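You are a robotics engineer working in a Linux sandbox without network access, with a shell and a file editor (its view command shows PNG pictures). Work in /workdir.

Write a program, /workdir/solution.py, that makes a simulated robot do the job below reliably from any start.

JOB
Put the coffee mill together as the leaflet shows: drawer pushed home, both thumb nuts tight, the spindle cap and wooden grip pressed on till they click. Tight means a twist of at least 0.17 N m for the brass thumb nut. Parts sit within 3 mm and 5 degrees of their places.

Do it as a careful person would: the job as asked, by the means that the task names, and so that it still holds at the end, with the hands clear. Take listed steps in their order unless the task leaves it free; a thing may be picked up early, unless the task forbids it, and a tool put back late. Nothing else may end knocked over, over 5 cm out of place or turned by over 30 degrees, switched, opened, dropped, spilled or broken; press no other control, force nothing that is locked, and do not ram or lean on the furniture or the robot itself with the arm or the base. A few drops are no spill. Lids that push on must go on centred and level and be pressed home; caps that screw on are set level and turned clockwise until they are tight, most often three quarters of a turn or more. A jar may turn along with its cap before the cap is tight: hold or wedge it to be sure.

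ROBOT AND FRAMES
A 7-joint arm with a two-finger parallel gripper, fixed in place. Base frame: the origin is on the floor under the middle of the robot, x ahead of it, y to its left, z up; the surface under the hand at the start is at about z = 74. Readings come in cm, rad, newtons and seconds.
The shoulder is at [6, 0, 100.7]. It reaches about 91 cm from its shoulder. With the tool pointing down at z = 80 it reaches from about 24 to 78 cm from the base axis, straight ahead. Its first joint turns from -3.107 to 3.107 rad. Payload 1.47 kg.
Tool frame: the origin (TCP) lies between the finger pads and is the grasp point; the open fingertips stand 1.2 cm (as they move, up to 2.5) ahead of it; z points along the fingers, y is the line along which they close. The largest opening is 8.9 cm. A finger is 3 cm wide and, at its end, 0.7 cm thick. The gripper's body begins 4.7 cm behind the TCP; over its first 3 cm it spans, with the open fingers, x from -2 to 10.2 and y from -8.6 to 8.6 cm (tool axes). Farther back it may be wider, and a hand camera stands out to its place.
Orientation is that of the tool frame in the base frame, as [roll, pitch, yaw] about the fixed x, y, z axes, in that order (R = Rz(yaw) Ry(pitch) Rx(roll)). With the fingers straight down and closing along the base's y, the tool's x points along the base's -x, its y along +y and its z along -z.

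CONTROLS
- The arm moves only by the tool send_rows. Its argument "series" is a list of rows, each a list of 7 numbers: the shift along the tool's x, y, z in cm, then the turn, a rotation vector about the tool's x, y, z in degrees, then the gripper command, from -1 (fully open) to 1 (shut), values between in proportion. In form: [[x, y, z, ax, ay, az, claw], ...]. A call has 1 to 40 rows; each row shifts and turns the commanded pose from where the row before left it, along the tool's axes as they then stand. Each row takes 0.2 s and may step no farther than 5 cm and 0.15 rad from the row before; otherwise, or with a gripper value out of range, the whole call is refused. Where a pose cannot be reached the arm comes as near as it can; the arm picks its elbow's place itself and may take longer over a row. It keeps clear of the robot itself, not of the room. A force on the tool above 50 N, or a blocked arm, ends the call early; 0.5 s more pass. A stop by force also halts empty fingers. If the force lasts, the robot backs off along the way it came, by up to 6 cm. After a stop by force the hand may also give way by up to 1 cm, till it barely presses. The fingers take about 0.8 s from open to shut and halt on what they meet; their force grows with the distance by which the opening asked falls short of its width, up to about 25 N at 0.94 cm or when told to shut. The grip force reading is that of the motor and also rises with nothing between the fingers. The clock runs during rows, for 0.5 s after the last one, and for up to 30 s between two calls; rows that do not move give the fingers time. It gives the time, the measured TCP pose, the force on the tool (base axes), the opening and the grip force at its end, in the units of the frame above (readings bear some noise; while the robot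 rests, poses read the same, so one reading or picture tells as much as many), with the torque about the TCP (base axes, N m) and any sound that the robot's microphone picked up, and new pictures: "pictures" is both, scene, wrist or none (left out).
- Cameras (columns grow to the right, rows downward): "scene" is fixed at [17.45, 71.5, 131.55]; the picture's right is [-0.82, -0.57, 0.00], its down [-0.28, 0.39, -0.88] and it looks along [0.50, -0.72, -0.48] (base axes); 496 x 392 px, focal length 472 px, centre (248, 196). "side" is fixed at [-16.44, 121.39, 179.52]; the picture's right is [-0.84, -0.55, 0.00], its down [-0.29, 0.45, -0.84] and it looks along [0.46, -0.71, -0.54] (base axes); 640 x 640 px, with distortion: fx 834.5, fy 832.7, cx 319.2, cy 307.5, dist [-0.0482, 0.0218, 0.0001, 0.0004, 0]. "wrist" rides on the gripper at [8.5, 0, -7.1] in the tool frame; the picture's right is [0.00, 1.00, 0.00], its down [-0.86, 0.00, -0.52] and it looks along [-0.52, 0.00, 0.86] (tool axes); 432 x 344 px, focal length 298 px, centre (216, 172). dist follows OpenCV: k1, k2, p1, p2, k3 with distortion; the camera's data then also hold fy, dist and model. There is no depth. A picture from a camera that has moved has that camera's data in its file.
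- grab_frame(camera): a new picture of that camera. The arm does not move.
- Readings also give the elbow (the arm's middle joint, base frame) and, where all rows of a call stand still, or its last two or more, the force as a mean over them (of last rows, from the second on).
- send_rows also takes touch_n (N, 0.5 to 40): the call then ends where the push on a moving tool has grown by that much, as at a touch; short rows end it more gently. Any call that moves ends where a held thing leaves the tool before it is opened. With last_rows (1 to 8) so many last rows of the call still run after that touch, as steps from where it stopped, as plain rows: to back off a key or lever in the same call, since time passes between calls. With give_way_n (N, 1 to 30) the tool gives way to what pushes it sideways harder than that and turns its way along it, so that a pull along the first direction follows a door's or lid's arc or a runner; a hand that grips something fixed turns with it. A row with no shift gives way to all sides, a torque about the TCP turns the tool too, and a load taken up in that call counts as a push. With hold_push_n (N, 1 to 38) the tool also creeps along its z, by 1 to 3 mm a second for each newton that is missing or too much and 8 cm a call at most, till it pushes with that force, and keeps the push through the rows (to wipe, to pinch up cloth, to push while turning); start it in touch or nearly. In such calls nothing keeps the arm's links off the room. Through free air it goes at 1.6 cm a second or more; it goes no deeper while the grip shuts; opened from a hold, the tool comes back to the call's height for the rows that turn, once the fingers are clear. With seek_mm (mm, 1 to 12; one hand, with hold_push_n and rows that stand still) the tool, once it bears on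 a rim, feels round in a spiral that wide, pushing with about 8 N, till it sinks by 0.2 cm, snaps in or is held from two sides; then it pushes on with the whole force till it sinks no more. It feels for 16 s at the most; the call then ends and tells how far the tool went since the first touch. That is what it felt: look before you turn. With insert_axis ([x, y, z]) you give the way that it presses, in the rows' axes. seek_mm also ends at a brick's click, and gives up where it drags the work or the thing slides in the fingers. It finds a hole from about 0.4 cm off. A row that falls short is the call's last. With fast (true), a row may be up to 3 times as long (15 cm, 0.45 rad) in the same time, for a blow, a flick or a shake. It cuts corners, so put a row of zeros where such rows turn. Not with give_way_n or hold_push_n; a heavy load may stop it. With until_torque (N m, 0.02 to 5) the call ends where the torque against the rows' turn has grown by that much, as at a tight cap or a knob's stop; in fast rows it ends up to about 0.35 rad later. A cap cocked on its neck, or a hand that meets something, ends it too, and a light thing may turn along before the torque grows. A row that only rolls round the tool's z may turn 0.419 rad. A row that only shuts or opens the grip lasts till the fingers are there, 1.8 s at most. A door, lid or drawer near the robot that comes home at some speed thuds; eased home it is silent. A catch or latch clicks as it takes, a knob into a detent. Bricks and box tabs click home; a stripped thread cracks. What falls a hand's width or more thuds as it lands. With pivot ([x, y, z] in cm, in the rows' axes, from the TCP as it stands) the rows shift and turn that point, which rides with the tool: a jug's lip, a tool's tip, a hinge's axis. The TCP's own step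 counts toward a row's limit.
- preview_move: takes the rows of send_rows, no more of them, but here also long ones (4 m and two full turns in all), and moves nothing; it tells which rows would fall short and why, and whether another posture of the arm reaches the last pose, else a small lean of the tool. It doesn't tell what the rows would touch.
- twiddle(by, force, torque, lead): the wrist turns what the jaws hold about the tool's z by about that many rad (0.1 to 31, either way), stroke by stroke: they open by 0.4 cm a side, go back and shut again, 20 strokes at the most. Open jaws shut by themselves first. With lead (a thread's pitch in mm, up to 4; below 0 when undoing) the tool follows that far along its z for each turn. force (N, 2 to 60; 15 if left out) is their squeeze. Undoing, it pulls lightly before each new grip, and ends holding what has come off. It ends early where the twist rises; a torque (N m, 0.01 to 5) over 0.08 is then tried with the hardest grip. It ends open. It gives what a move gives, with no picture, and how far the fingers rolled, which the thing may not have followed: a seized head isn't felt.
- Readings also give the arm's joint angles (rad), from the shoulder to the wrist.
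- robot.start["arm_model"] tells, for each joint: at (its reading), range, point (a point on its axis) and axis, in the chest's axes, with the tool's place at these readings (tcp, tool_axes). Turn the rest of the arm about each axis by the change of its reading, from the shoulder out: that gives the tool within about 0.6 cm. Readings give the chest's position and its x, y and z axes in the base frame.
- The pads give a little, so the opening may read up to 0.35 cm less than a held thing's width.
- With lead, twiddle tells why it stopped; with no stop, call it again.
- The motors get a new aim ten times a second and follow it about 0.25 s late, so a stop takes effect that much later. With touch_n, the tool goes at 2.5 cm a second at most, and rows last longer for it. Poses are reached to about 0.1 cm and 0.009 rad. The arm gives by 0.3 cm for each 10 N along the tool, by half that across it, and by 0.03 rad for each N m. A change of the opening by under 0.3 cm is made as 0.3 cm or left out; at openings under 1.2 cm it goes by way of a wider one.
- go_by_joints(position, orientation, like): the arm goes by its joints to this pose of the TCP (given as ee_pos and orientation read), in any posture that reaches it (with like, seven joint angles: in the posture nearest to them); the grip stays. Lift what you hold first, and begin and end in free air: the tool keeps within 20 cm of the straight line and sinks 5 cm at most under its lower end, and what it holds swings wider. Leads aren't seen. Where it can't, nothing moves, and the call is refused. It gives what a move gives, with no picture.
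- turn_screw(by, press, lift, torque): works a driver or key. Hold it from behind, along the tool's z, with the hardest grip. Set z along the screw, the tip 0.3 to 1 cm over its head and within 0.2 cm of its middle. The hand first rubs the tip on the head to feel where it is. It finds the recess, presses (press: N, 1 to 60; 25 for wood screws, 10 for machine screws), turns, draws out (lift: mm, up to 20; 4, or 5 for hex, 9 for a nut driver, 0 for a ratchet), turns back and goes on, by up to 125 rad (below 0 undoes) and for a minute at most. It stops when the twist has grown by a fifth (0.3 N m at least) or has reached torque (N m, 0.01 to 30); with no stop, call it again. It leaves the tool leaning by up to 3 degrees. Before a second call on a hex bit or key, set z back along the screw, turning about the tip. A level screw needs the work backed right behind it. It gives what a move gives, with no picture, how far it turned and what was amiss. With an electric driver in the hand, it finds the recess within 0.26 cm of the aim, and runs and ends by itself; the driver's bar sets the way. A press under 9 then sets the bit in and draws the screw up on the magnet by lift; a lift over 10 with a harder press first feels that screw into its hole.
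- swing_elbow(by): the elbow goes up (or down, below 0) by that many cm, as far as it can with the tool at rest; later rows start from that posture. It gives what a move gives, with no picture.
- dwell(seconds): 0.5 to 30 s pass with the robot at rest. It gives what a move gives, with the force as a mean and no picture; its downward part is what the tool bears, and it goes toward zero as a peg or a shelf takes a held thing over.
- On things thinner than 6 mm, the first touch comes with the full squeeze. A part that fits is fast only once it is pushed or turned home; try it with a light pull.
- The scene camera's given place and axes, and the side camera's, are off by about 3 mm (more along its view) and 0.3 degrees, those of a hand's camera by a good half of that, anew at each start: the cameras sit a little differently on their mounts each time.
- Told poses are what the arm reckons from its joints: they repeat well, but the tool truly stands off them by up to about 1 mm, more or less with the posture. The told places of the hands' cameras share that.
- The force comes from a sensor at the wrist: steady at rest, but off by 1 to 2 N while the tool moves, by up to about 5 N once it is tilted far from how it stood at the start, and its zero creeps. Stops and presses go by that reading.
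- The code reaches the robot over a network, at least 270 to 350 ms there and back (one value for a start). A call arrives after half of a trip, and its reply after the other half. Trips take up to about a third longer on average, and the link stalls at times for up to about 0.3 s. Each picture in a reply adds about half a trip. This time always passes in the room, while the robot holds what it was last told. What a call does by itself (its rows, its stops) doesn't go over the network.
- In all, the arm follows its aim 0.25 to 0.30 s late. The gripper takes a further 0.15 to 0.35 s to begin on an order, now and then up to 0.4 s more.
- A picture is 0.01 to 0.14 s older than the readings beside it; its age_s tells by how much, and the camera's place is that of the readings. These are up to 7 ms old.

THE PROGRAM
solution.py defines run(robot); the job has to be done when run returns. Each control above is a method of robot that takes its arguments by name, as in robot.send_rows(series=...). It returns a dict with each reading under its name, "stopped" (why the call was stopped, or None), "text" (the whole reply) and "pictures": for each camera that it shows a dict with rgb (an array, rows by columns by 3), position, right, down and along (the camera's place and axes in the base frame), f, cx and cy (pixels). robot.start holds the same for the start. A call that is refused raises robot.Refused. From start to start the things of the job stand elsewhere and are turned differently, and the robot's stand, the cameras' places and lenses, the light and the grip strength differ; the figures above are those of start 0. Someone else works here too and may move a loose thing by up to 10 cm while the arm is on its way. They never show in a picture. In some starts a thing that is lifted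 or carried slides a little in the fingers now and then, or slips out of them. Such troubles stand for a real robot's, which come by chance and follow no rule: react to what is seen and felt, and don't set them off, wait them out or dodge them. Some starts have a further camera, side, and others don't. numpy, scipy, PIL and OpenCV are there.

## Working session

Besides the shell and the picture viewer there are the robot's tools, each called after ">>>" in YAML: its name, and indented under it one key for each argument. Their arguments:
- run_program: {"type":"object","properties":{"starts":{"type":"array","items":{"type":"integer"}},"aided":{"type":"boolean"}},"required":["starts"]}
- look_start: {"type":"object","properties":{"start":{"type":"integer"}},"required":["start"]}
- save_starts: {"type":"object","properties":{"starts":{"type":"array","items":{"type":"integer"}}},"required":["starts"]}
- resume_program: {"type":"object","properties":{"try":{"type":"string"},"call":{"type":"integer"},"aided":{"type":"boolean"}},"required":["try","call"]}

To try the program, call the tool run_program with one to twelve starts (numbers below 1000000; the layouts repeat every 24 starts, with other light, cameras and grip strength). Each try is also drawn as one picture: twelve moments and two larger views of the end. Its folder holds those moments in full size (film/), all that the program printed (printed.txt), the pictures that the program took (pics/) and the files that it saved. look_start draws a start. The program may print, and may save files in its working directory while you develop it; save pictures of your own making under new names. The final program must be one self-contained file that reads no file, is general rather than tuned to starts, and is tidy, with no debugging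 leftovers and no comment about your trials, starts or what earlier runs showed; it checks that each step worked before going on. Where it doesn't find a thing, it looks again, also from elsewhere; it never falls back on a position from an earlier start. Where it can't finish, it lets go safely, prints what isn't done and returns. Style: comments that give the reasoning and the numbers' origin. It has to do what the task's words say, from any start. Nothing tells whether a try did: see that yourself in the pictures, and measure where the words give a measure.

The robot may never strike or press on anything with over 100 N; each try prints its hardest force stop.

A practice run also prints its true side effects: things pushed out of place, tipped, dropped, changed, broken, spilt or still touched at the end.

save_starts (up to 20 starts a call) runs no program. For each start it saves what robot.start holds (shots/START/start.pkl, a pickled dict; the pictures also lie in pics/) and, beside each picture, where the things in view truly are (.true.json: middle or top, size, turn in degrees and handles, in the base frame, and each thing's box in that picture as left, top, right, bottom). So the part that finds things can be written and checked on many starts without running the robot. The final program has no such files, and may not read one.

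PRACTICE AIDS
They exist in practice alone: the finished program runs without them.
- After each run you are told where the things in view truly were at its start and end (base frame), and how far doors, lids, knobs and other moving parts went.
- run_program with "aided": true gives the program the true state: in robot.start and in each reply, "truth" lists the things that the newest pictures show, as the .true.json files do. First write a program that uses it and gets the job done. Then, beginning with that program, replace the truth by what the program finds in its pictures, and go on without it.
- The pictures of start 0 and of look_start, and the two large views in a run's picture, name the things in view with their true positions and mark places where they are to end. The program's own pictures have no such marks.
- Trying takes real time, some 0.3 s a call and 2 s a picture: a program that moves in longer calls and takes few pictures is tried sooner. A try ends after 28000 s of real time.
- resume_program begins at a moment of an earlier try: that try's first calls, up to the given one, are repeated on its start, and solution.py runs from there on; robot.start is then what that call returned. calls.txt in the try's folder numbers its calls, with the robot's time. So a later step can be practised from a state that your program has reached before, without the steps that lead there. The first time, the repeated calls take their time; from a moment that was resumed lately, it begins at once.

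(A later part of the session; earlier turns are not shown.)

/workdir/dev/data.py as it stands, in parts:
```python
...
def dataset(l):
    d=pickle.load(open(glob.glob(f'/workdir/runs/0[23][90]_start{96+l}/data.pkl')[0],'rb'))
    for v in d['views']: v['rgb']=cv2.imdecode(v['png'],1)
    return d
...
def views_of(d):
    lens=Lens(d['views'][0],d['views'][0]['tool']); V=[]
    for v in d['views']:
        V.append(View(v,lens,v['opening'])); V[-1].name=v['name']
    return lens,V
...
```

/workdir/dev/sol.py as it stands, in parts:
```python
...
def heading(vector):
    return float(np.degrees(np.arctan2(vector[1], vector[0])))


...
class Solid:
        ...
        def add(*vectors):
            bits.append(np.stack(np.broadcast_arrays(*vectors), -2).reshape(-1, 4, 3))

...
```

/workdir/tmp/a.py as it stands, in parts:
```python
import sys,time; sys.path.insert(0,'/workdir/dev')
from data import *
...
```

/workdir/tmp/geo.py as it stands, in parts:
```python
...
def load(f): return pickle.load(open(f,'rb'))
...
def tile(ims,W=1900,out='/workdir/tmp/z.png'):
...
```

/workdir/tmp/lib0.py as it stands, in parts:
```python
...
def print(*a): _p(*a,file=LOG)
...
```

```bash
cd /workdir; cat src/d_view.py; cat dev/data.py dev/build.sh
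```

```text
# ---------------------------------------------------------------- pictures

class Thing:
    """A shape at a pose; the pose is None while nobody knows where it is."""

    def __init__(self, shape, pose=None):
        self.shape, self.pose = shape, pose

    @property
    def middle(self):
        return carry(self.pose, self.shape.middle)

    def distance(self, points):
        return self.shape.distance(carry(inverse(self.pose), points))


def told_camera(picture):
    pose = shift(*picture["position"])
    pose[:3, :3] = Rotation.from_matrix(
        np.transpose([picture["right"], picture["down"], picture["along"]])).as_matrix()
    return pose


class Lens:
    """Where the wrist camera is told to sit on the hand, and by how much it is off."""

    def __init__(self, picture, tool):
        self.mount = inverse(tool) @ told_camera(picture)
        self.error = np.eye(4)


class View:
    """One picture of the wrist camera, with its sharp edges."""

    BINS = 8                    # edge directions that the coarse search tells apart
    TWIST = 2.5                 # an edge that is 23 degrees askew counts as 2 px away

    def __init__(self, picture, lens, opening):
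        self.rgb, self.lens, self.opening = picture["rgb"], lens, opening
        self.told = told_camera(picture)
        self.focal = picture["f"]
        self.centre = np.array([picture["cx"], picture["cy"]]) - 0.5
        self.size = np.array(self.rgb.shape[1::-1])
        self.tool = self.told @ inverse(lens.mount)

    @property
    def camera(self):
        return self.told @ self.lens.error

    def project(self, points):
        """Pixels of points, and their depths."""
        camera = self.camera
        local = (points - camera[:3, 3]) @ camera[:3, :3]
        depth = np.maximum(local[..., 2], 1e-3)
        return self.centre + self.focal * local[..., :2] / depth[..., None], depth

    def across(self, points, directions):
        """For bits of edge: the unit normal in the picture, and by how many
        pixels they move along it for a shift by 1 cm along x, y and z."""
        camera = self.camera
        sight = points - camera[:3, 3]
        plane = np.cross(sight, directions)
        local = plane @ camera[:3, :2]
        scale = np.maximum(length(local), 1e-9)[..., None]
        return local / scale, plane / scale * self.focal / (sight @ camera[:3, 2])[..., None]

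    def framed(self, pixels):
        return ((pixels > 3) & (pixels < self.size - 4)).all(-1)

    @cached_property
    def open_area(self):
        """The pixels that the fingers leave free."""
        mask = np.ones(self.size[::-1], np.uint8)
        for finger in fingers(round(self.opening, 1), 0.15).solids:
            corners = np.array([(*c, z) for c in finger.loops[0] for z in finger.heights])
            pixels = self.project(carry(self.tool @ finger.at, corners))[0]
            cv2.fillConvexPoly(mask, cv2.convexHull(np.int32(np.clip(pixels, -9000, 9000))), 0)
        return mask.astype(bool)

    def shows(self, points):
        pixels = self.project(points)[0]
        u, v = np.moveaxis(np.clip(pixels + 0.5, 0, self.size - 1).astype(int), -1, 0)
        return self.framed(pixels) & self.open_area[v, u]

    @cached_property
    def edges(self):
        """Sharp edges to a fraction of a pixel, with their unit normals.  Shadows
        and the table's grain are soft, so they fail the test for a narrow peak."""
        smooth = cv2.GaussianBlur(self.rgb.astype(np.float32), (0, 0), 0.7)
        dx, dy = (cv2.Scharr(smooth, -1, *order, scale=1 / 32) for order in ((1, 0), (0, 1)))
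        xx, xy, yy = ((a * b).mean(2) for a, b in ((dx, dx), (dx, dy), (dy, dy)))
        angle = np.arctan2(2 * xy, xx - yy) / 2
        strength = np.sqrt((xx + yy + np.hypot(xx - yy, 2 * xy)) / 2)
        v, u = np.nonzero(strength > max(2.0, 2.5 * np.median(strength)))
        pixels, peak = np.c_[u, v], strength[v, u]
        normals = np.c_[np.cos(angle[v, u]), np.sin(angle[v, u])]
        far_back, back, front, far_front = (ndimage.map_coordinates(
            strength, (pixels + step * normals).T[::-1], order=1, mode="nearest") for step in (-2.5, -1, 1, 2.5))
        keep = (peak >= back) & (peak > front) & (np.minimum(far_back, far_front) < 0.55 * peak)
        offset = (back - front)[keep] / (2 * (back + front - 2 * peak)[keep])
        return pixels[keep] + offset[:, None] * normals[keep], normals[keep]

    def keyed(self, pixels, normals):
        """Pixels with two more coordinates for the edge's direction, whichever side is dark."""
        x, y = normals.T
        return np.c_[pixels, self.TWIST * (x * x - y * y), self.TWIST * 2 * x * y]

    @cached_property
    def tree(self):
        return cKDTree(self.keyed(*self.edges))

    def bin_of(self, normals):
        return np.arctan2(normals[..., 1], normals[..., 0]) / np.pi * self.BINS

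    @cached_property
    def gaps(self):
        """For each direction, the distance to the next such edge in quarter pixels."""
        pixels, normals = self.edges
        maps = np.ones((self.BINS, *self.size[::-1]), np.uint8)
        for number, plane in enumerate(maps):
            u, v = np.clip(pixels + 0.5, 0, self.size - 1).astype(int)[
                np.abs(wrap(self.bin_of(normals) - number, self.BINS)) < 0.9].T
            plane[v, u] = 0
            plane[:] = np.minimum(4 * cv2.distanceTransform(plane, cv2.DIST_L2, 3), 255)
        return maps

    def hidden(self, points, things):
        """Which points lie behind one of the things."""
        eye = self.camera[:3, 3]
        hidden = np.zeros(len(points), bool)
        if not len(points):
            return hidden
        middle = points.mean(0)
        spread, sight = length(points - middle).max(), eye - middle

        def in_line(centre, radius):
            along = np.clip((centre - middle) @ sight / (sight @ sight), 0, 1)
            return length(middle + along * sight - centre) < radius + spread * (1 - along) + 0.5

        for thing in things:
            if in_line(thing.middle, thing.shape.radius):
                back = inverse(thing.pose)
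                for solid in thing.shape.solids:
                    if in_line(carry(thing.pose, solid.middle), solid.radius):
                        hidden |= solid.blocks(carry(back, points), carry(back, eye))
        return hidden

    def outline(self, thing, others=(), held=False):
        """The numbers of a thing's bits of edge that should show in this picture."""
        bits = thing.shape.edges[0]
        numbers = np.nonzero(facing(thing.shape, carry(inverse(thing.pose), self.camera[:3, 3])))[0]
        points = carry(thing.pose, bits[numbers, 0])
        if held:                # it lies between the fingers, not behind them
            others = [*others, Thing(fingers(round(self.opening, 1)), self.tool)]
        numbers = numbers[self.framed(self.project(points)[0]) if held else self.shows(points)]
        points = carry(thing.pose, bits[numbers, 0] + 0.04 * (bits[numbers, 2] + bits[numbers, 3]))
        return numbers[~self.hidden(points, [thing, *others])]

    def match(self, thing, numbers, reach):
        """Pair bits of a thing's edge with the picture's edges.  Gives their places,
        their motion as in `across`, the pixels by which they miss, and their length in pixels."""
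        bits = thing.shape.edges[0][numbers]
        points, directions = carry(thing.pose, bits[:, 0]), bits[:, 1] @ thing.pose[:3, :3].T
        pixels = self.project(points)[0]
        normals, motion = self.across(points, directions)
        _, found = self.tree.query(self.keyed(pixels, normals), distance_upper_bound=np.hypot(reach, 2.2))
        lost = found == self.tree.n
        miss = np.sum((self.edges[0][np.where(lost, 0, found)] - pixels) * normals, 1)
        span = length(self.project(points + thing.shape.spacing * directions)[0] - pixels)
        return points, motion, np.where(lost, 99.0, miss), span


def facing(shape, eye):
    """Which bits of edge show toward an eye: creases with a face turned to it
    (both faces, in a hollow), and the outlines of round faces."""
    bits, sharp, hollow = shape.edges
    first, second = (np.einsum("nk,...nk->...n", bits[:, face], eye[..., None, :] - bits[:, 0]) > 0 for face in (2, 3))
    return np.where(sharp, first | second, (first != second) & ~hollow)


def weights(miss, span, reach):
    """Tukey's weights; each 4 px of edge count as one reading that is good to half a pixel."""
    return np.clip(1 - (miss / reach) ** 2, 0, 1) ** 2 * span


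LOOSE = (3, 3, 3, 60, 60, 60)   # how far a pose may be off: cm along x, y, z and degrees round them
STANDING = (3, 3, 0.05, 0.1, 0.1, 60)


def fit(thing, views, others=(), doubt=LOOSE, axes=np.eye(4), reaches=(5, 3, 2, 1.5), held=False, pivot=None):
    """Move a thing till its edges lie on those in the pictures, and give its
    score.  `doubt` tells how far its present pose may be off, along `axes`."""
    frame = np.kron(np.eye(2), axes[:3, :3])
    prior = frame @ np.diag(np.r_[doubt[:3], np.radians(doubt[3:])] ** -2.0) @ frame.T
    pivot = thing.shape.middle if pivot is None else pivot
    gone = np.zeros(6)
    for number, reach in enumerate(reaches):
        if number % 2 == 0:
            shown = [view.outline(thing, others, held) for view in views]
        for _ in range(3):
            about = carry(thing.pose, pivot)
            matrix, pull = prior.copy(), -prior @ gone
            for view, numbers in zip(views, shown):
                points, motion, miss, span = view.match(thing, numbers, reach)
                slope = np.c_[motion, np.cross(points - about, motion)]
                weighted = slope.T * weights(miss, span, reach) / max(1, reach / 1.5) ** 2
                matrix += weighted @ slope
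                pull += weighted @ miss
            step = np.linalg.solve(matrix, pull)
            thing.pose = nudge(step, about) @ thing.pose
            gone += step
    return score(thing, views, others, held)


def score(thing, views, others=(), held=False):
    """The share of a thing's visible edges that the pictures show within about
    a pixel.  Little visible edge proves little: 10 px more count as missed."""
    found, total = 0.0, 10.0
    for view in views:
        _, _, miss, span = view.match(thing, view.outline(thing, others, held), 2.5)
        found += np.sum(span * np.exp(-(miss / 1.2) ** 2))
        total += span.sum()
    return found / total


def calibrate(lens, views, things, others=()):
    """Find how the camera sits on its mount, together with the poses of large
    things that stand flat on the table and show from many sides.  The task puts
    the mount's error at about 2 mm and 0.2 degrees."""
    doubt = np.r_[[0.2] * 3, np.radians([0.2] * 3), np.tile([3, 3, 0.1, 0.002, 0.002, 1], len(things))]
    gone = np.zeros(len(doubt))
    gone[:6] = np.r_[lens.error[:3, 3], rotation_vector(lens.error)]
    shown = [(view, number, view.outline(thing, [t for t in others if t is not thing]))
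             for view in views for number, thing in enumerate(things)]
    for reach in (6, 5, 4, 3, 3, 2, 2, 1.5, 1.5):
        matrix, pull = np.diag(doubt ** -2.0), -gone / doubt ** 2
        for view, number, numbers in shown:
            points, motion, miss, span = view.match(things[number], numbers, reach)
            camera = view.camera
            slope = np.zeros((len(points), len(doubt)))
            slope[:, :6] = -np.c_[motion @ camera[:3, :3], np.cross(points - camera[:3, 3], motion) @ camera[:3, :3]]
            slope[:, 6 + 6 * number:12 + 6 * number] = np.c_[motion, np.cross(points - things[number].middle, motion)]
            # The edges of one picture share the arm's error, so together they count for less.
            weighted = slope.T * weights(miss, span, reach) / 20
            matrix += weighted @ slope
            pull += weighted @ miss
        step = np.linalg.solve(matrix, pull)
        gone += step
        lens.error = lens.error @ nudge(step[:6])
        for thing, own in zip(things, step[6:].reshape(-1, 6)):
            thing.pose = nudge(own, thing.middle) @ thing.pose
import pickle,glob,cv2,numpy as np,sys
sys.path.insert(0,'/workdir/tmp')
np.set_printoptions(precision=2,suppress=True,linewidth=170)
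def dataset(l):
    d=pickle.load(open(glob.glob(f'/workdir/runs/0[23][90]_start{96+l}/data.pkl')[0],'rb'))
    for v in d['views']: v['rgb']=cv2.imdecode(v['png'],1)
    return d
from sol import *
from geo import tile
def views_of(d):
    lens=Lens(d['views'][0],d['views'][0]['tool']); V=[]
    for v in d['views']:
        V.append(View(v,lens,v['opening'])); V[-1].name=v['name']
    return lens,V
NAMES={'coffee mill':MILL,'ring burr':BURR,'mill spindle':SPINDLE,'coil spring':SPRING,'spring collar':COLLAR,'bean hopper':HOPPER,'brass pillar':PILLAR,'hopper lid':LID,'iron bridge':BRIDGE,'bearing bush':BUSH,'setting wheel':WHEEL,'fibre washer':WASHER,'crank handle':CRANK,'mill drawer':DRAWER,'brass thumb nut':NUT,'spindle cap':CAP,'wooden grip':GRIP}
def true_things(truth):
    out=[]
    for t in truth:
        if t['name'] not in NAMES: continue
        s=NAMES[t['name']]; T=Thing(s,shift(*t['centre'])@turn(Z,t['yaw'])@shift(*-s.middle)); T.name=t['name']; T.tilt=t['tilt']; T.t=t; out.append(T)
    return out
def draw(view,things,k=3,focus=None,others=None,held=(),edges=True,gamma=.7,pad=14):
    im=(255*(view.rgb[...,::-1]/255.)**gamma).astype(np.uint8); o=np.zeros(2)
    if focus is not None:
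        px=view.project(carry(focus.pose,focus.shape.skin))[0]; a=np.clip(px.min(0)-pad,0,view.size-20).astype(int); b=np.clip(px.max(0)+pad,a+20,view.size).astype(int)
        im=im[a[1]:b[1],a[0]:b[0]]; o=a
        if k>20: k=k/max(im.shape[:2])
    im=cv2.resize(im,None,fx=k,fy=k,interpolation=cv2.INTER_CUBIC)
    P=lambda p:tuple(np.int32(((p-o+.5)*k-.5)*8))
    if edges:
        for p in view.edges[0]: cv2.circle(im,P(p),4,(255,255,0),-1,8,3)
    for t in things:
        n=view.outline(t,[x for x in (things if others is None else others) if x is not t],t in held)
        pts,_,miss,_=view.match(t,n,2)
        for p,m in zip(view.project(pts)[0],miss): cv2.circle(im,P(p),8,(0,255,0) if abs(m)<1 else (0,0,255),-1,16,3)
    return im
def old_views(pattern,lens=None):
    V=[]
    for f in sorted(glob.glob('/workdir/runs/'+pattern)):
        c=pickle.load(open(f,'rb')); T=shift(*c['p']); T[:3,:3]=c['R']
        lens=lens or Lens(c,T); V.append(View(c,lens,c.get('opening',8.88))); V[-1].name=f.split('/')[-1][:-4]; V[-1].truth=c.get('truth')
    return lens,V
#!/bin/bash
# build.sh [dev]  -> solution.py ; always also dev/sol.py
cd /workdir; cat src/[a-z]_*.py > dev/sol.py
if [ "$1" = dev ]; then cat dev/sol.py dev/wrap.py > solution.py; elif [ "$1" = final ]; then cp dev/sol.py solution.py; fi
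```

```bash
cd /workdir; cat dev/collect.py; cat tmp/geo.py | head -60; cat tmp/mo.py; cat tmp/t3a.py | head -250
```

```text
import pickle
def run(robot):
    A=Arm(robot); out=[]; truth={}
    c=robot.start['pictures']['wrist']; cam=shift(*c['position']); cam[:3,:3]=np.array([c['right'],c['down'],c['along']]).T
    mount=inverse(A.pose)@cam
    log=open('log.txt','w',buffering=1)
    def shot(name,tool):
        q,ok=A.solve(tool)
        if not ok[0]: print(name,'no ik',file=log); return False
        try: A.jump(tool,q[0])
        except robot.Refused as e: print(name,'refused',e,file=log); return False
        o=robot.grab_frame(camera='wrist'); c=dict(o['pictures']['wrist'])
        c['png']=cv2.imencode('.png',c.pop('rgb'))[1]; c.update(name=name,tool=A.pose,opening=A.opening,truth=o['truth']); out.append(c)
        print(name,A.text.split('\n')[0][:60],np.round(A.pose[:3,3]-tool[:3,3],2),np.round(np.degrees(rotation_vector(inverse(tool)@A.pose)),2),np.round(A.joints-q[0],2),file=log)
        for t in o['truth']: truth[t['name'],tuple(np.round(np.array(t['centre'][:2])/1.5))]=t
        return True
    def at(cpos,R):
        T=R.copy(); T[:3,3]=cpos-R[:3,:3]@mount[:3,3]; return T
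    az=np.linspace(-54,54,9)
    if A.pose[1,3]>0: az=az[::-1]
    T=A.pose.copy(); T[2,3]=max(T[2,3],110); q,ok=A.solve(T); A.jump(T,q[0])
    for r,p,aa in ((58,20,az),(72,40,az[::-1])):
        for a in aa: shot(f'sv{r}_{a:.0f}',at(np.array([6+r*np.cos(np.radians(a)),r*np.sin(np.radians(a)),106]),hand_down(a,p)))
    def view(name,target,dist,yaw,pitch,zmin):
        R=hand_down(yaw,pitch); al=R[:3,:3]@mount[:3,2]
        for d in np.arange(dist,40,1.):
            T=at(np.array(target)-d*al,R)
            if T[2,3]>=zmin: break
        return shot(name,T)
    m=[t for t in truth.values() if t['name']=='coffee mill'][0]
    for y,p in ((-140,0),(-70,15),(0,30),(70,15),(140,0)): view(f'mill{y}',[*m['centre'][:2],84],20,y,p,97)
    things=sorted(truth.values(),key=lambda t:t['centre'][1])
    for t in things:
        if not any(k in t['name'] for k in ('nut','cap','grip','bush','spring','pillar','burr','spindle','crank h')): continue
        a=heading(np.array(t['centre'])-[6,0,0]); r=length(np.array(t['centre'][:2])-[6,0])
        view('c_'+t['name'],t['centre'],20,a,15 if r<68 else 35,96.5)
    pickle.dump(dict(views=out,truth=list(truth.values())),open('data.pkl','wb'))
import numpy as np, pickle, cv2, json
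def ray(c,u,v):
    fy=c.get('fy',c['f'])
    x,y=(u-c['cx'])/c['f'],(v-c['cy'])/fy
    if 'dist' in c:
        K=np.array([[c['f'],0,c['cx']],[0,fy,c['cy']],[0,0,1]])
        x,y=cv2.undistortPoints(np.array([[[u,v]]],float),K,np.array(c['dist'],float))[0,0]
    d=x*np.array(c['right'])+y*np.array(c['down'])+np.array(c['along'])
    return np.array(c['position']),d/np.linalg.norm(d)
def tri(rays):
    A=np.zeros((3,3));b=np.zeros(3)
    for o,d in rays:
        M=np.eye(3)-np.outer(d,d);A+=M;b+=M@o
    return np.linalg.solve(A,b)
def onz(c,u,v,z):
    o,d=ray(c,u,v);return o+d*(z-o[2])/d[2]
def start(s): return pickle.load(open(f'/workdir/shots/{s}/start.pkl','rb'))
def load(f): return pickle.load(open(f,'rb'))
def proj(c,P):
    d=np.asarray(P,float)-c['position'];z=d@c['along']
    return np.stack([c['cx']+c['f']*(d@c['right'])/z,c['cy']+c['f']*(d@c['down'])/z],-1)
def rect(c,o,eu,ev,ur,vr,s=60,gamma=1.0,grid=True,tick=1.0):
    "plane picture: u to the right, v upward"
    u=np.arange(ur[0],ur[1],1/s);v=np.arange(vr[1],vr[0],-1/s)
    P=np.array(o,float)+u[None,:,None]*np.array(eu,float)+v[:,None,None]*np.array(ev,float)
    q=proj(c,P).astype(np.float32)-0.5
    im=cv2.remap(c['rgb'][...,::-1],q[...,0],q[...,1],cv2.INTER_CUBIC)
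    im=(255*(im/255.)**gamma).astype(np.uint8)
    if grid:
        ov=im.copy()
        for a in np.arange(np.ceil(ur[0]/tick),ur[1]/tick)*tick:
            x=int(round((a-ur[0])*s));cv2.line(ov,(x,0),(x,im.shape[0]),(255,255,0),1);cv2.putText(im,f'{a:g}',(x+1,10),0,.35,(0,0,255),1)
        for a in np.arange(np.ceil(vr[0]/tick),vr[1]/tick)*tick:
            y=int(round((vr[1]-a)*s));cv2.line(ov,(0,y),(im.shape[1],y),(255,255,0),1);cv2.putText(im,f'{a:g}',(1,y-2),0,.35,(0,0,255),1)
        im=cv2.addWeighted(ov,.3,im,.7,0)
    return im
def side(c,xy,ur,vr,**k):
    d=np.r_[np.array(xy)-c['position'][:2],0];d/=np.linalg.norm(d)
    return rect(c,[*xy,0],np.cross(d,[0,0,1]),[0,0,1],ur,vr,**k)
def top(c,xyz,w,h=None,yaw=0,**k):
    h=h or w;a=np.radians(yaw)
    return rect(c,xyz,[np.sin(a),-np.cos(a),0],[np.cos(a),np.sin(a),0],(-w,w),(-h,h),**k)
def tile(ims,W=1900,out='/workdir/tmp/z.png'):
    rows=[[]];w=0
    for i in ims:
        if w+i.shape[1]>W and rows[-1]: rows.append([]);w=0
        rows[-1].append(i);w+=i.shape[1]+4
    R=[]
    for r in rows:
        h=max(i.shape[0] for i in r)
        R.append(np.hstack([cv2.copyMakeBorder(i,0,h-i.shape[0]+4,0,4,0) for i in r]))
    w=max(i.shape[1] for i in R)
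    cv2.imwrite(out,np.vstack([cv2.copyMakeBorder(i,0,0,0,w-i.shape[1],0) for i in R]))
def circ(c,im,ctr,r,col,k,R=np.eye(3)):
    a=np.linspace(0,2*np.pi,60);P=np.array(ctr)+r*(np.outer(np.cos(a),R[:,0])+np.outer(np.sin(a),R[:,1]))
    cv2.polylines(im,[(proj(c,P)*k*16-8).astype(np.int32)],True,col,1,cv2.LINE_AA,4)
def big(c,k,gamma=.6):
    return cv2.resize((255*(c['rgb'][...,::-1]/255.)**gamma).astype(np.uint8),None,fx=k,fy=k,interpolation=cv2.INTER_CUBIC)
import cv2,numpy as np,sys
# usage: mo.py out cols scale rot files...
out,cols,sc,rot=sys.argv[1],int(sys.argv[2]),float(sys.argv[3]),int(sys.argv[4])
ims=[]
for f in sys.argv[5:]:
    im=cv2.imread(f)
    if rot: im=cv2.rotate(im,cv2.ROTATE_180)
    im=cv2.resize(im,None,fx=sc,fy=sc,interpolation=cv2.INTER_CUBIC if sc>1 else cv2.INTER_AREA)
    cv2.putText(im,f.split('/')[-1][:-4],(3,14),0,0.5,(0,0,255),1)
    ims.append(im)
h=max(i.shape[0] for i in ims);w=max(i.shape[1] for i in ims)
ims=[cv2.copyMakeBorder(i,0,h-i.shape[0],0,w-i.shape[1],0) for i in ims]
while len(ims)%cols: ims.append(np.zeros_like(ims[0]))
cv2.imwrite(out,np.vstack([np.hstack(ims[i:i+cols]) for i in range(0,len(ims),cols)]))

def G(w): return float(np.clip(1-2*w/8.89,-1,1))
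def tip(w): return np.interp(w,[0,1.1,2.2,3.6,5.3,7.07,8.89],[2.47,2.54,2.57,2.45,2.25,1.87,1.25])
def run(robot):
    A=Arm(robot)
    M=np.array([68.9,-6.4]); ex=rz(-93)[:2,0]; ey=rz(-93)[:2,1]
    def tr(name): print('   ',[(t['name'],t['centre'],t['yaw'],t['tilt']) for t in robot.grab_frame(camera='scene')['truth'] if name[:4] in t['name'] or 'spindle' in t['name'] or 'coffee' in t['name']])
    def move(p,R,hi=100):
        def inn(p,z):
            r=np.linalg.norm(p[:2]-np.array([6,0])); return [*(p[:2] if r<64 else [6,0]+(p[:2]-np.array([6,0]))*64/r),z]
        p=np.array(p,float)
        if A.cp[2]<hi-1: A.go(A.cp+[0,0,min(6,hi-A.cp[2])]); A.go(inn(A.cp,hi))
        ya=lambda R: np.degrees(np.arctan2(R[1,0],R[0,0]))
        if abs(ya(R)-ya(A.cR))>150: A.go((A.cp+inn(p,hi))/2,down((ya(R)+ya(A.cR))/2))
        A.go(inn(p,hi),R)
        if p[2]+6<hi: A.go(p+[0,0,6])
        A.go(p,R)
    def held(w):
        if abs(A.o['opening']-w)>.15: A.show('LOST'); raise SystemExit
    def pick(name,pt,R,w,pre=1.2):
        A.g=G(w+pre); p=np.array(pt)-R[:,2]*tip(w); move(p,R); A.grip(1); A.show(name+' grip'); A.look(name+'_g'); A.go(p+[0,0,2],step=1); A.show('lift'); held(w)
    def put(name,pt,R,w,up,F=4,hi=101,n=2):
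        p=np.array(pt)-R[:,2]*tip(w); move(p+[0,0,up+.4],R,hi); A.look(name+'_a'); held(w)
        for i in range(n):
            A.go(p-[0,0,.5],step=.15,touch_n=F); A.show(f'  above seat {A.p[2]-p[2]:.2f}')
            if A.p[2]-p[2]<.15: break
        A.look(name+'_b')
    def leave(name,w,pre=1.0):
        A.grip(G(w+pre)); A.go([*A.cp[:2],max(99,A.cp[2]+3)]); A.look(name+'_c'); tr(name)
    def p2():
        u=rz(-24)[:,0]; c=np.array([66.9,17.7,75.6])
        pick('pillar',c-1.6*u+[0,0,.5],down(-24,50),1.6)
        put('pillar',np.r_[M+6.8*ex,83+2.35+1.6]+.5*rz(-93)[:,0],down(-93,-40),1.6,6.9,hi=103); leave('pillar',1.6)
    def bridge():
        pick('bridge',[51,21-3.6,75.5],down(90),2.2)
        put('bridge',np.r_[M+3.6*ex,87.6],down(87),2.2,5.7); leave('bridge',2.2)
    def bush():
        pick('bush',[57,20,75.6],down(0),2.4)
        put('bush',np.r_[M,88.55],down(-3),2.4,5.7); leave('bush',2.4)
    def nut(k):
        xy,s=[([56.4,40.6],1),([48.3,38.6],-1)][k]
        pick('nut',[*xy,74.4],down(0),2.5)
        put('nut',np.r_[M+6.8*s*ex,88.9],down(-3-90*s),2.5,1.4,n=1)
        o=A.take(robot.twiddle(by=25,lead=1.0,torque=.25,force=25)); A.show('twiddle'); A.cp,A.cR=A.p,A.R; A.look('nut_t')
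    def p1():
        pick('pillar1',[73.3,6.6,77.0],down(-40),1.6,.8)
        put('pillar1',np.r_[M-6.8*ex,86.0],down(87),1.6,6.9); leave('pillar1',1.6)
    def p2():
        pick('pillar2',np.r_[70.6,38.7,76.8]+.4*rz(31)[:,0],down(31,25),1.6)
        put('pillar2',np.r_[M+6.8*ex,85.8]+.4*rz(-3)[:,0],down(-3,25),1.6,6.9); leave('pillar2',1.6)
    def hopper():
        def pose(c,z,az,lean=20):
            u=rz(az)[:,0]
            R=rodr(np.radians(lean)*np.cross([0,0,1],u))@down(az+90)
            tp=np.array([*c,z+4.2])+5.45*u+R[:,2]*1.3
            return tp-R[:,2]*tip(.4),R
        A.g=G(2.4); p,R=pose([72.3,27.8],74.8,200)
        A.go([*A.cp[:2],100]); A.go([60,10,100],down(-60))
        A.go([*p[:2],100],R); A.go(p-R[:,2]*4); A.go(p,step=1); A.grip(1); A.show('hopper grip')
        A.go(p+[0,0,3],step=1)
        A.go(p+[0,0,20]); p,R=pose(M,94.8,177); A.go(p,R); held(.68)
        p,R=pose(M,88,177); A.go(p,step=.5,touch_n=4); A.show('down')
        p,R=pose(M,82.5,177); A.go(p,step=.2,touch_n=4); A.show('down')
        A.grip(G(2.0)); A.go(A.cp-R[:,2]*5); A.go(A.cp+[0,0,7]); A.look('hop6'); tr('bean')
```

View /workdir/start0/pics/000_side.png

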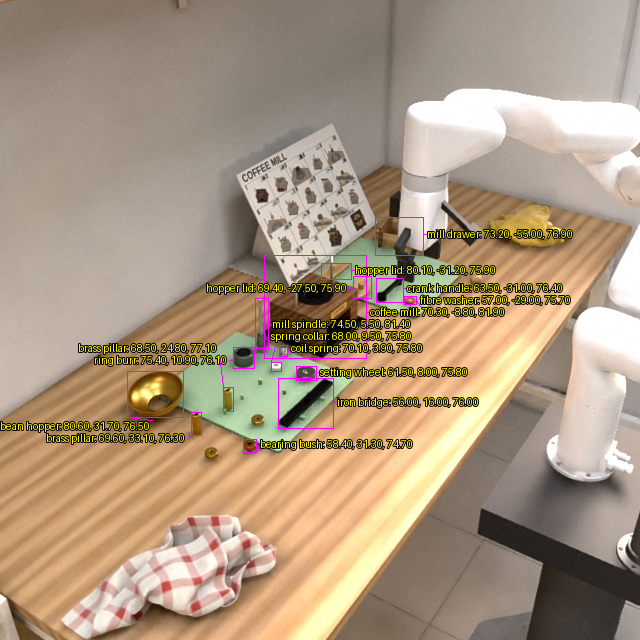

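View /workdir/start0/pics/000_scene.png

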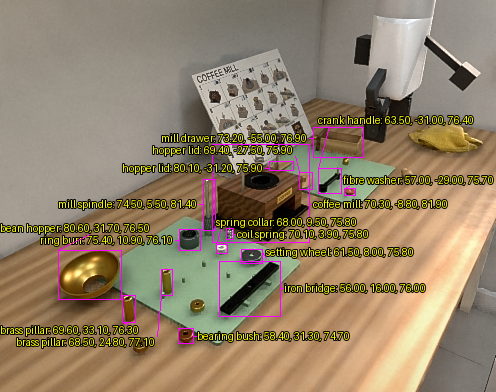

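```bash
cd /workdir/dev; bash build.sh; cat > /tmp/v.py <<'E'
import sys; sys.path.insert(0,'/workdir/dev')
from data import *
d=dataset(int(sys.argv[1])); lens,V=views_of(d)
ims=[]
for v in V[:18]:
    im=v.rgb[...,::-1].copy(); im=cv2.resize(im,None,fx=.72,fy=.72,interpolation=cv2.INTER_AREA); cv2.putText(im,v.name,(3,14),0,.5,(0,0,255),1); ims.append(im)
tile(ims)
print([v.name for v in V])
E
python /tmp/v.py 5
```

```text
['sv58_54', 'sv58_40', 'sv58_27', 'sv58_14', 'sv58_0', 'sv58_-14', 'sv58_-27', 'sv58_-40', 'sv58_-54', 'sv72_-54', 'sv72_-40', 'sv72_-27', 'sv72_-14', 'sv72_0', 'sv72_14', 'sv72_27', 'sv72_40', 'sv72_54', 'mill-140', 'mill-70', 'mill0', 'mill70', 'mill140', 'c_crank handle', 'c_brass pillar', 'c_mill spindle', 'c_spring collar', 'c_coil spring', 'c_ring burr', 'c_brass pillar', 'c_bearing bush']
```

View /workdir/tmp/z.png

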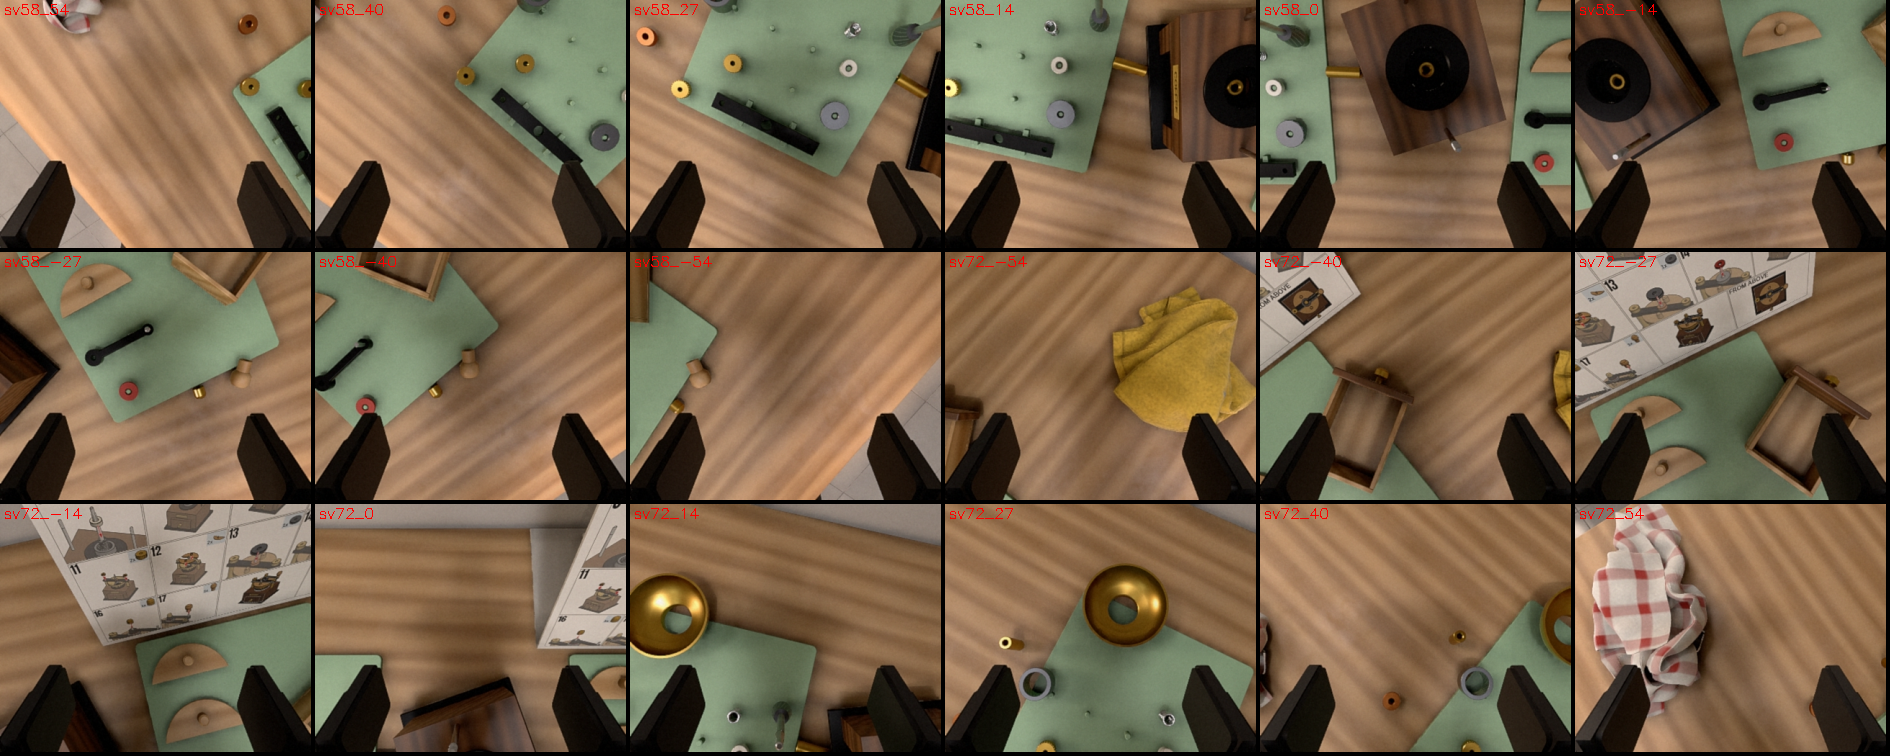

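```bash
cd /workdir
cat > /tmp/lf.py <<'E'
import sys; sys.path.insert(0,'/workdir/dev')
from data import *
import pickle
P=pickle.load(open('/workdir/dev/poses.pkl','rb'))
for l in range(24):
    e,L=P[l]
    print(l,[(n[:9],np.round(p[:3,3],1).tolist(),round(heading(p[:3,0]))) for n,p,t in L if n in('coffee mill',) or 'board' in n or 'left' in n or 'right' in n])
d=dataset(5); print(set(t['name'] for t in d['truth']))
E
python /tmp/lf.py; python - <<'E'
import json,glob
s=set()
for f in glob.glob('/workdir/shots/*/pics/*.true.json'):
    d=json.load(open(f))
    for t in (d if isinstance(d,list) else d.get('things',[])): s.add(t['name'])
print(s)
E
```

```text
0 [('coffee mi', [70.6, -8.8, 74.0], -91)]
1 [('coffee mi', [67.3, -3.0, 74.0], 87)]
2 [('coffee mi', [70.7, -8.4, 74.0], -90)]
3 [('coffee mi', [68.1, -5.3, 74.0], 90)]
4 [('coffee mi', [59.0, -15.3, 74.0], 173)]
5 [('coffee mi', [65.1, -1.2, 74.0], -161)]
6 [('coffee mi', [64.7, -16.1, 74.0], -31)]
7 [('coffee mi', [70.8, -9.7, 74.0], -177)]
8 [('coffee mi', [70.5, -17.0, 74.0], -90)]
9 [('coffee mi', [63.5, -12.7, 74.0], 170)]
10 [('coffee mi', [67.7, -5.9, 74.0], -90)]
11 [('coffee mi', [72.8, -3.7, 74.0], 5)]
12 [('coffee mi', [58.8, -15.0, 74.0], -77)]
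13 [('coffee mi', [68.8, -6.4, 74.0], -93)]
14 [('coffee mi', [63.3, -15.3, 74.0], 176)]
15 [('coffee mi', [70.3, 3.0, 74.0], -98)]
16 [('coffee mi', [67.7, 4.0, 74.0], -90)]
17 [('coffee mi', [67.0, -17.3, 74.0], 89)]
18 [('coffee mi', [65.0, -15.2, 74.0], -159)]
19 [('coffee mi', [59.8, 4.1, 74.0], -93)]
20 [('coffee mi', [65.3, 6.6, 74.0], -12)]
21 [('coffee mi', [68.3, -4.2, 74.0], -88)]
22 [('coffee mi', [67.9, -6.2, 74.0], -92)]
23 [('coffee mi', [65.0, 4.3, 74.0], 16)]
{'brass pillar', 'ring burr', 'coffee mill', 'iron bridge', 'fibre washer', 'setting wheel', 'hopper lid', 'spring collar', 'mill drawer', 'crank handle', 'mill spindle', 'bearing bush', 'bean hopper', 'coil spring'}
{'mill spindle', 'spring collar', 'bearing bush', 'hopper lid', 'setting wheel', 'crank handle', 'fibre washer', 'brass pillar', 'bean hopper', 'iron bridge', 'ring burr', 'coffee mill', 'mill drawer', 'coil spring'}
```

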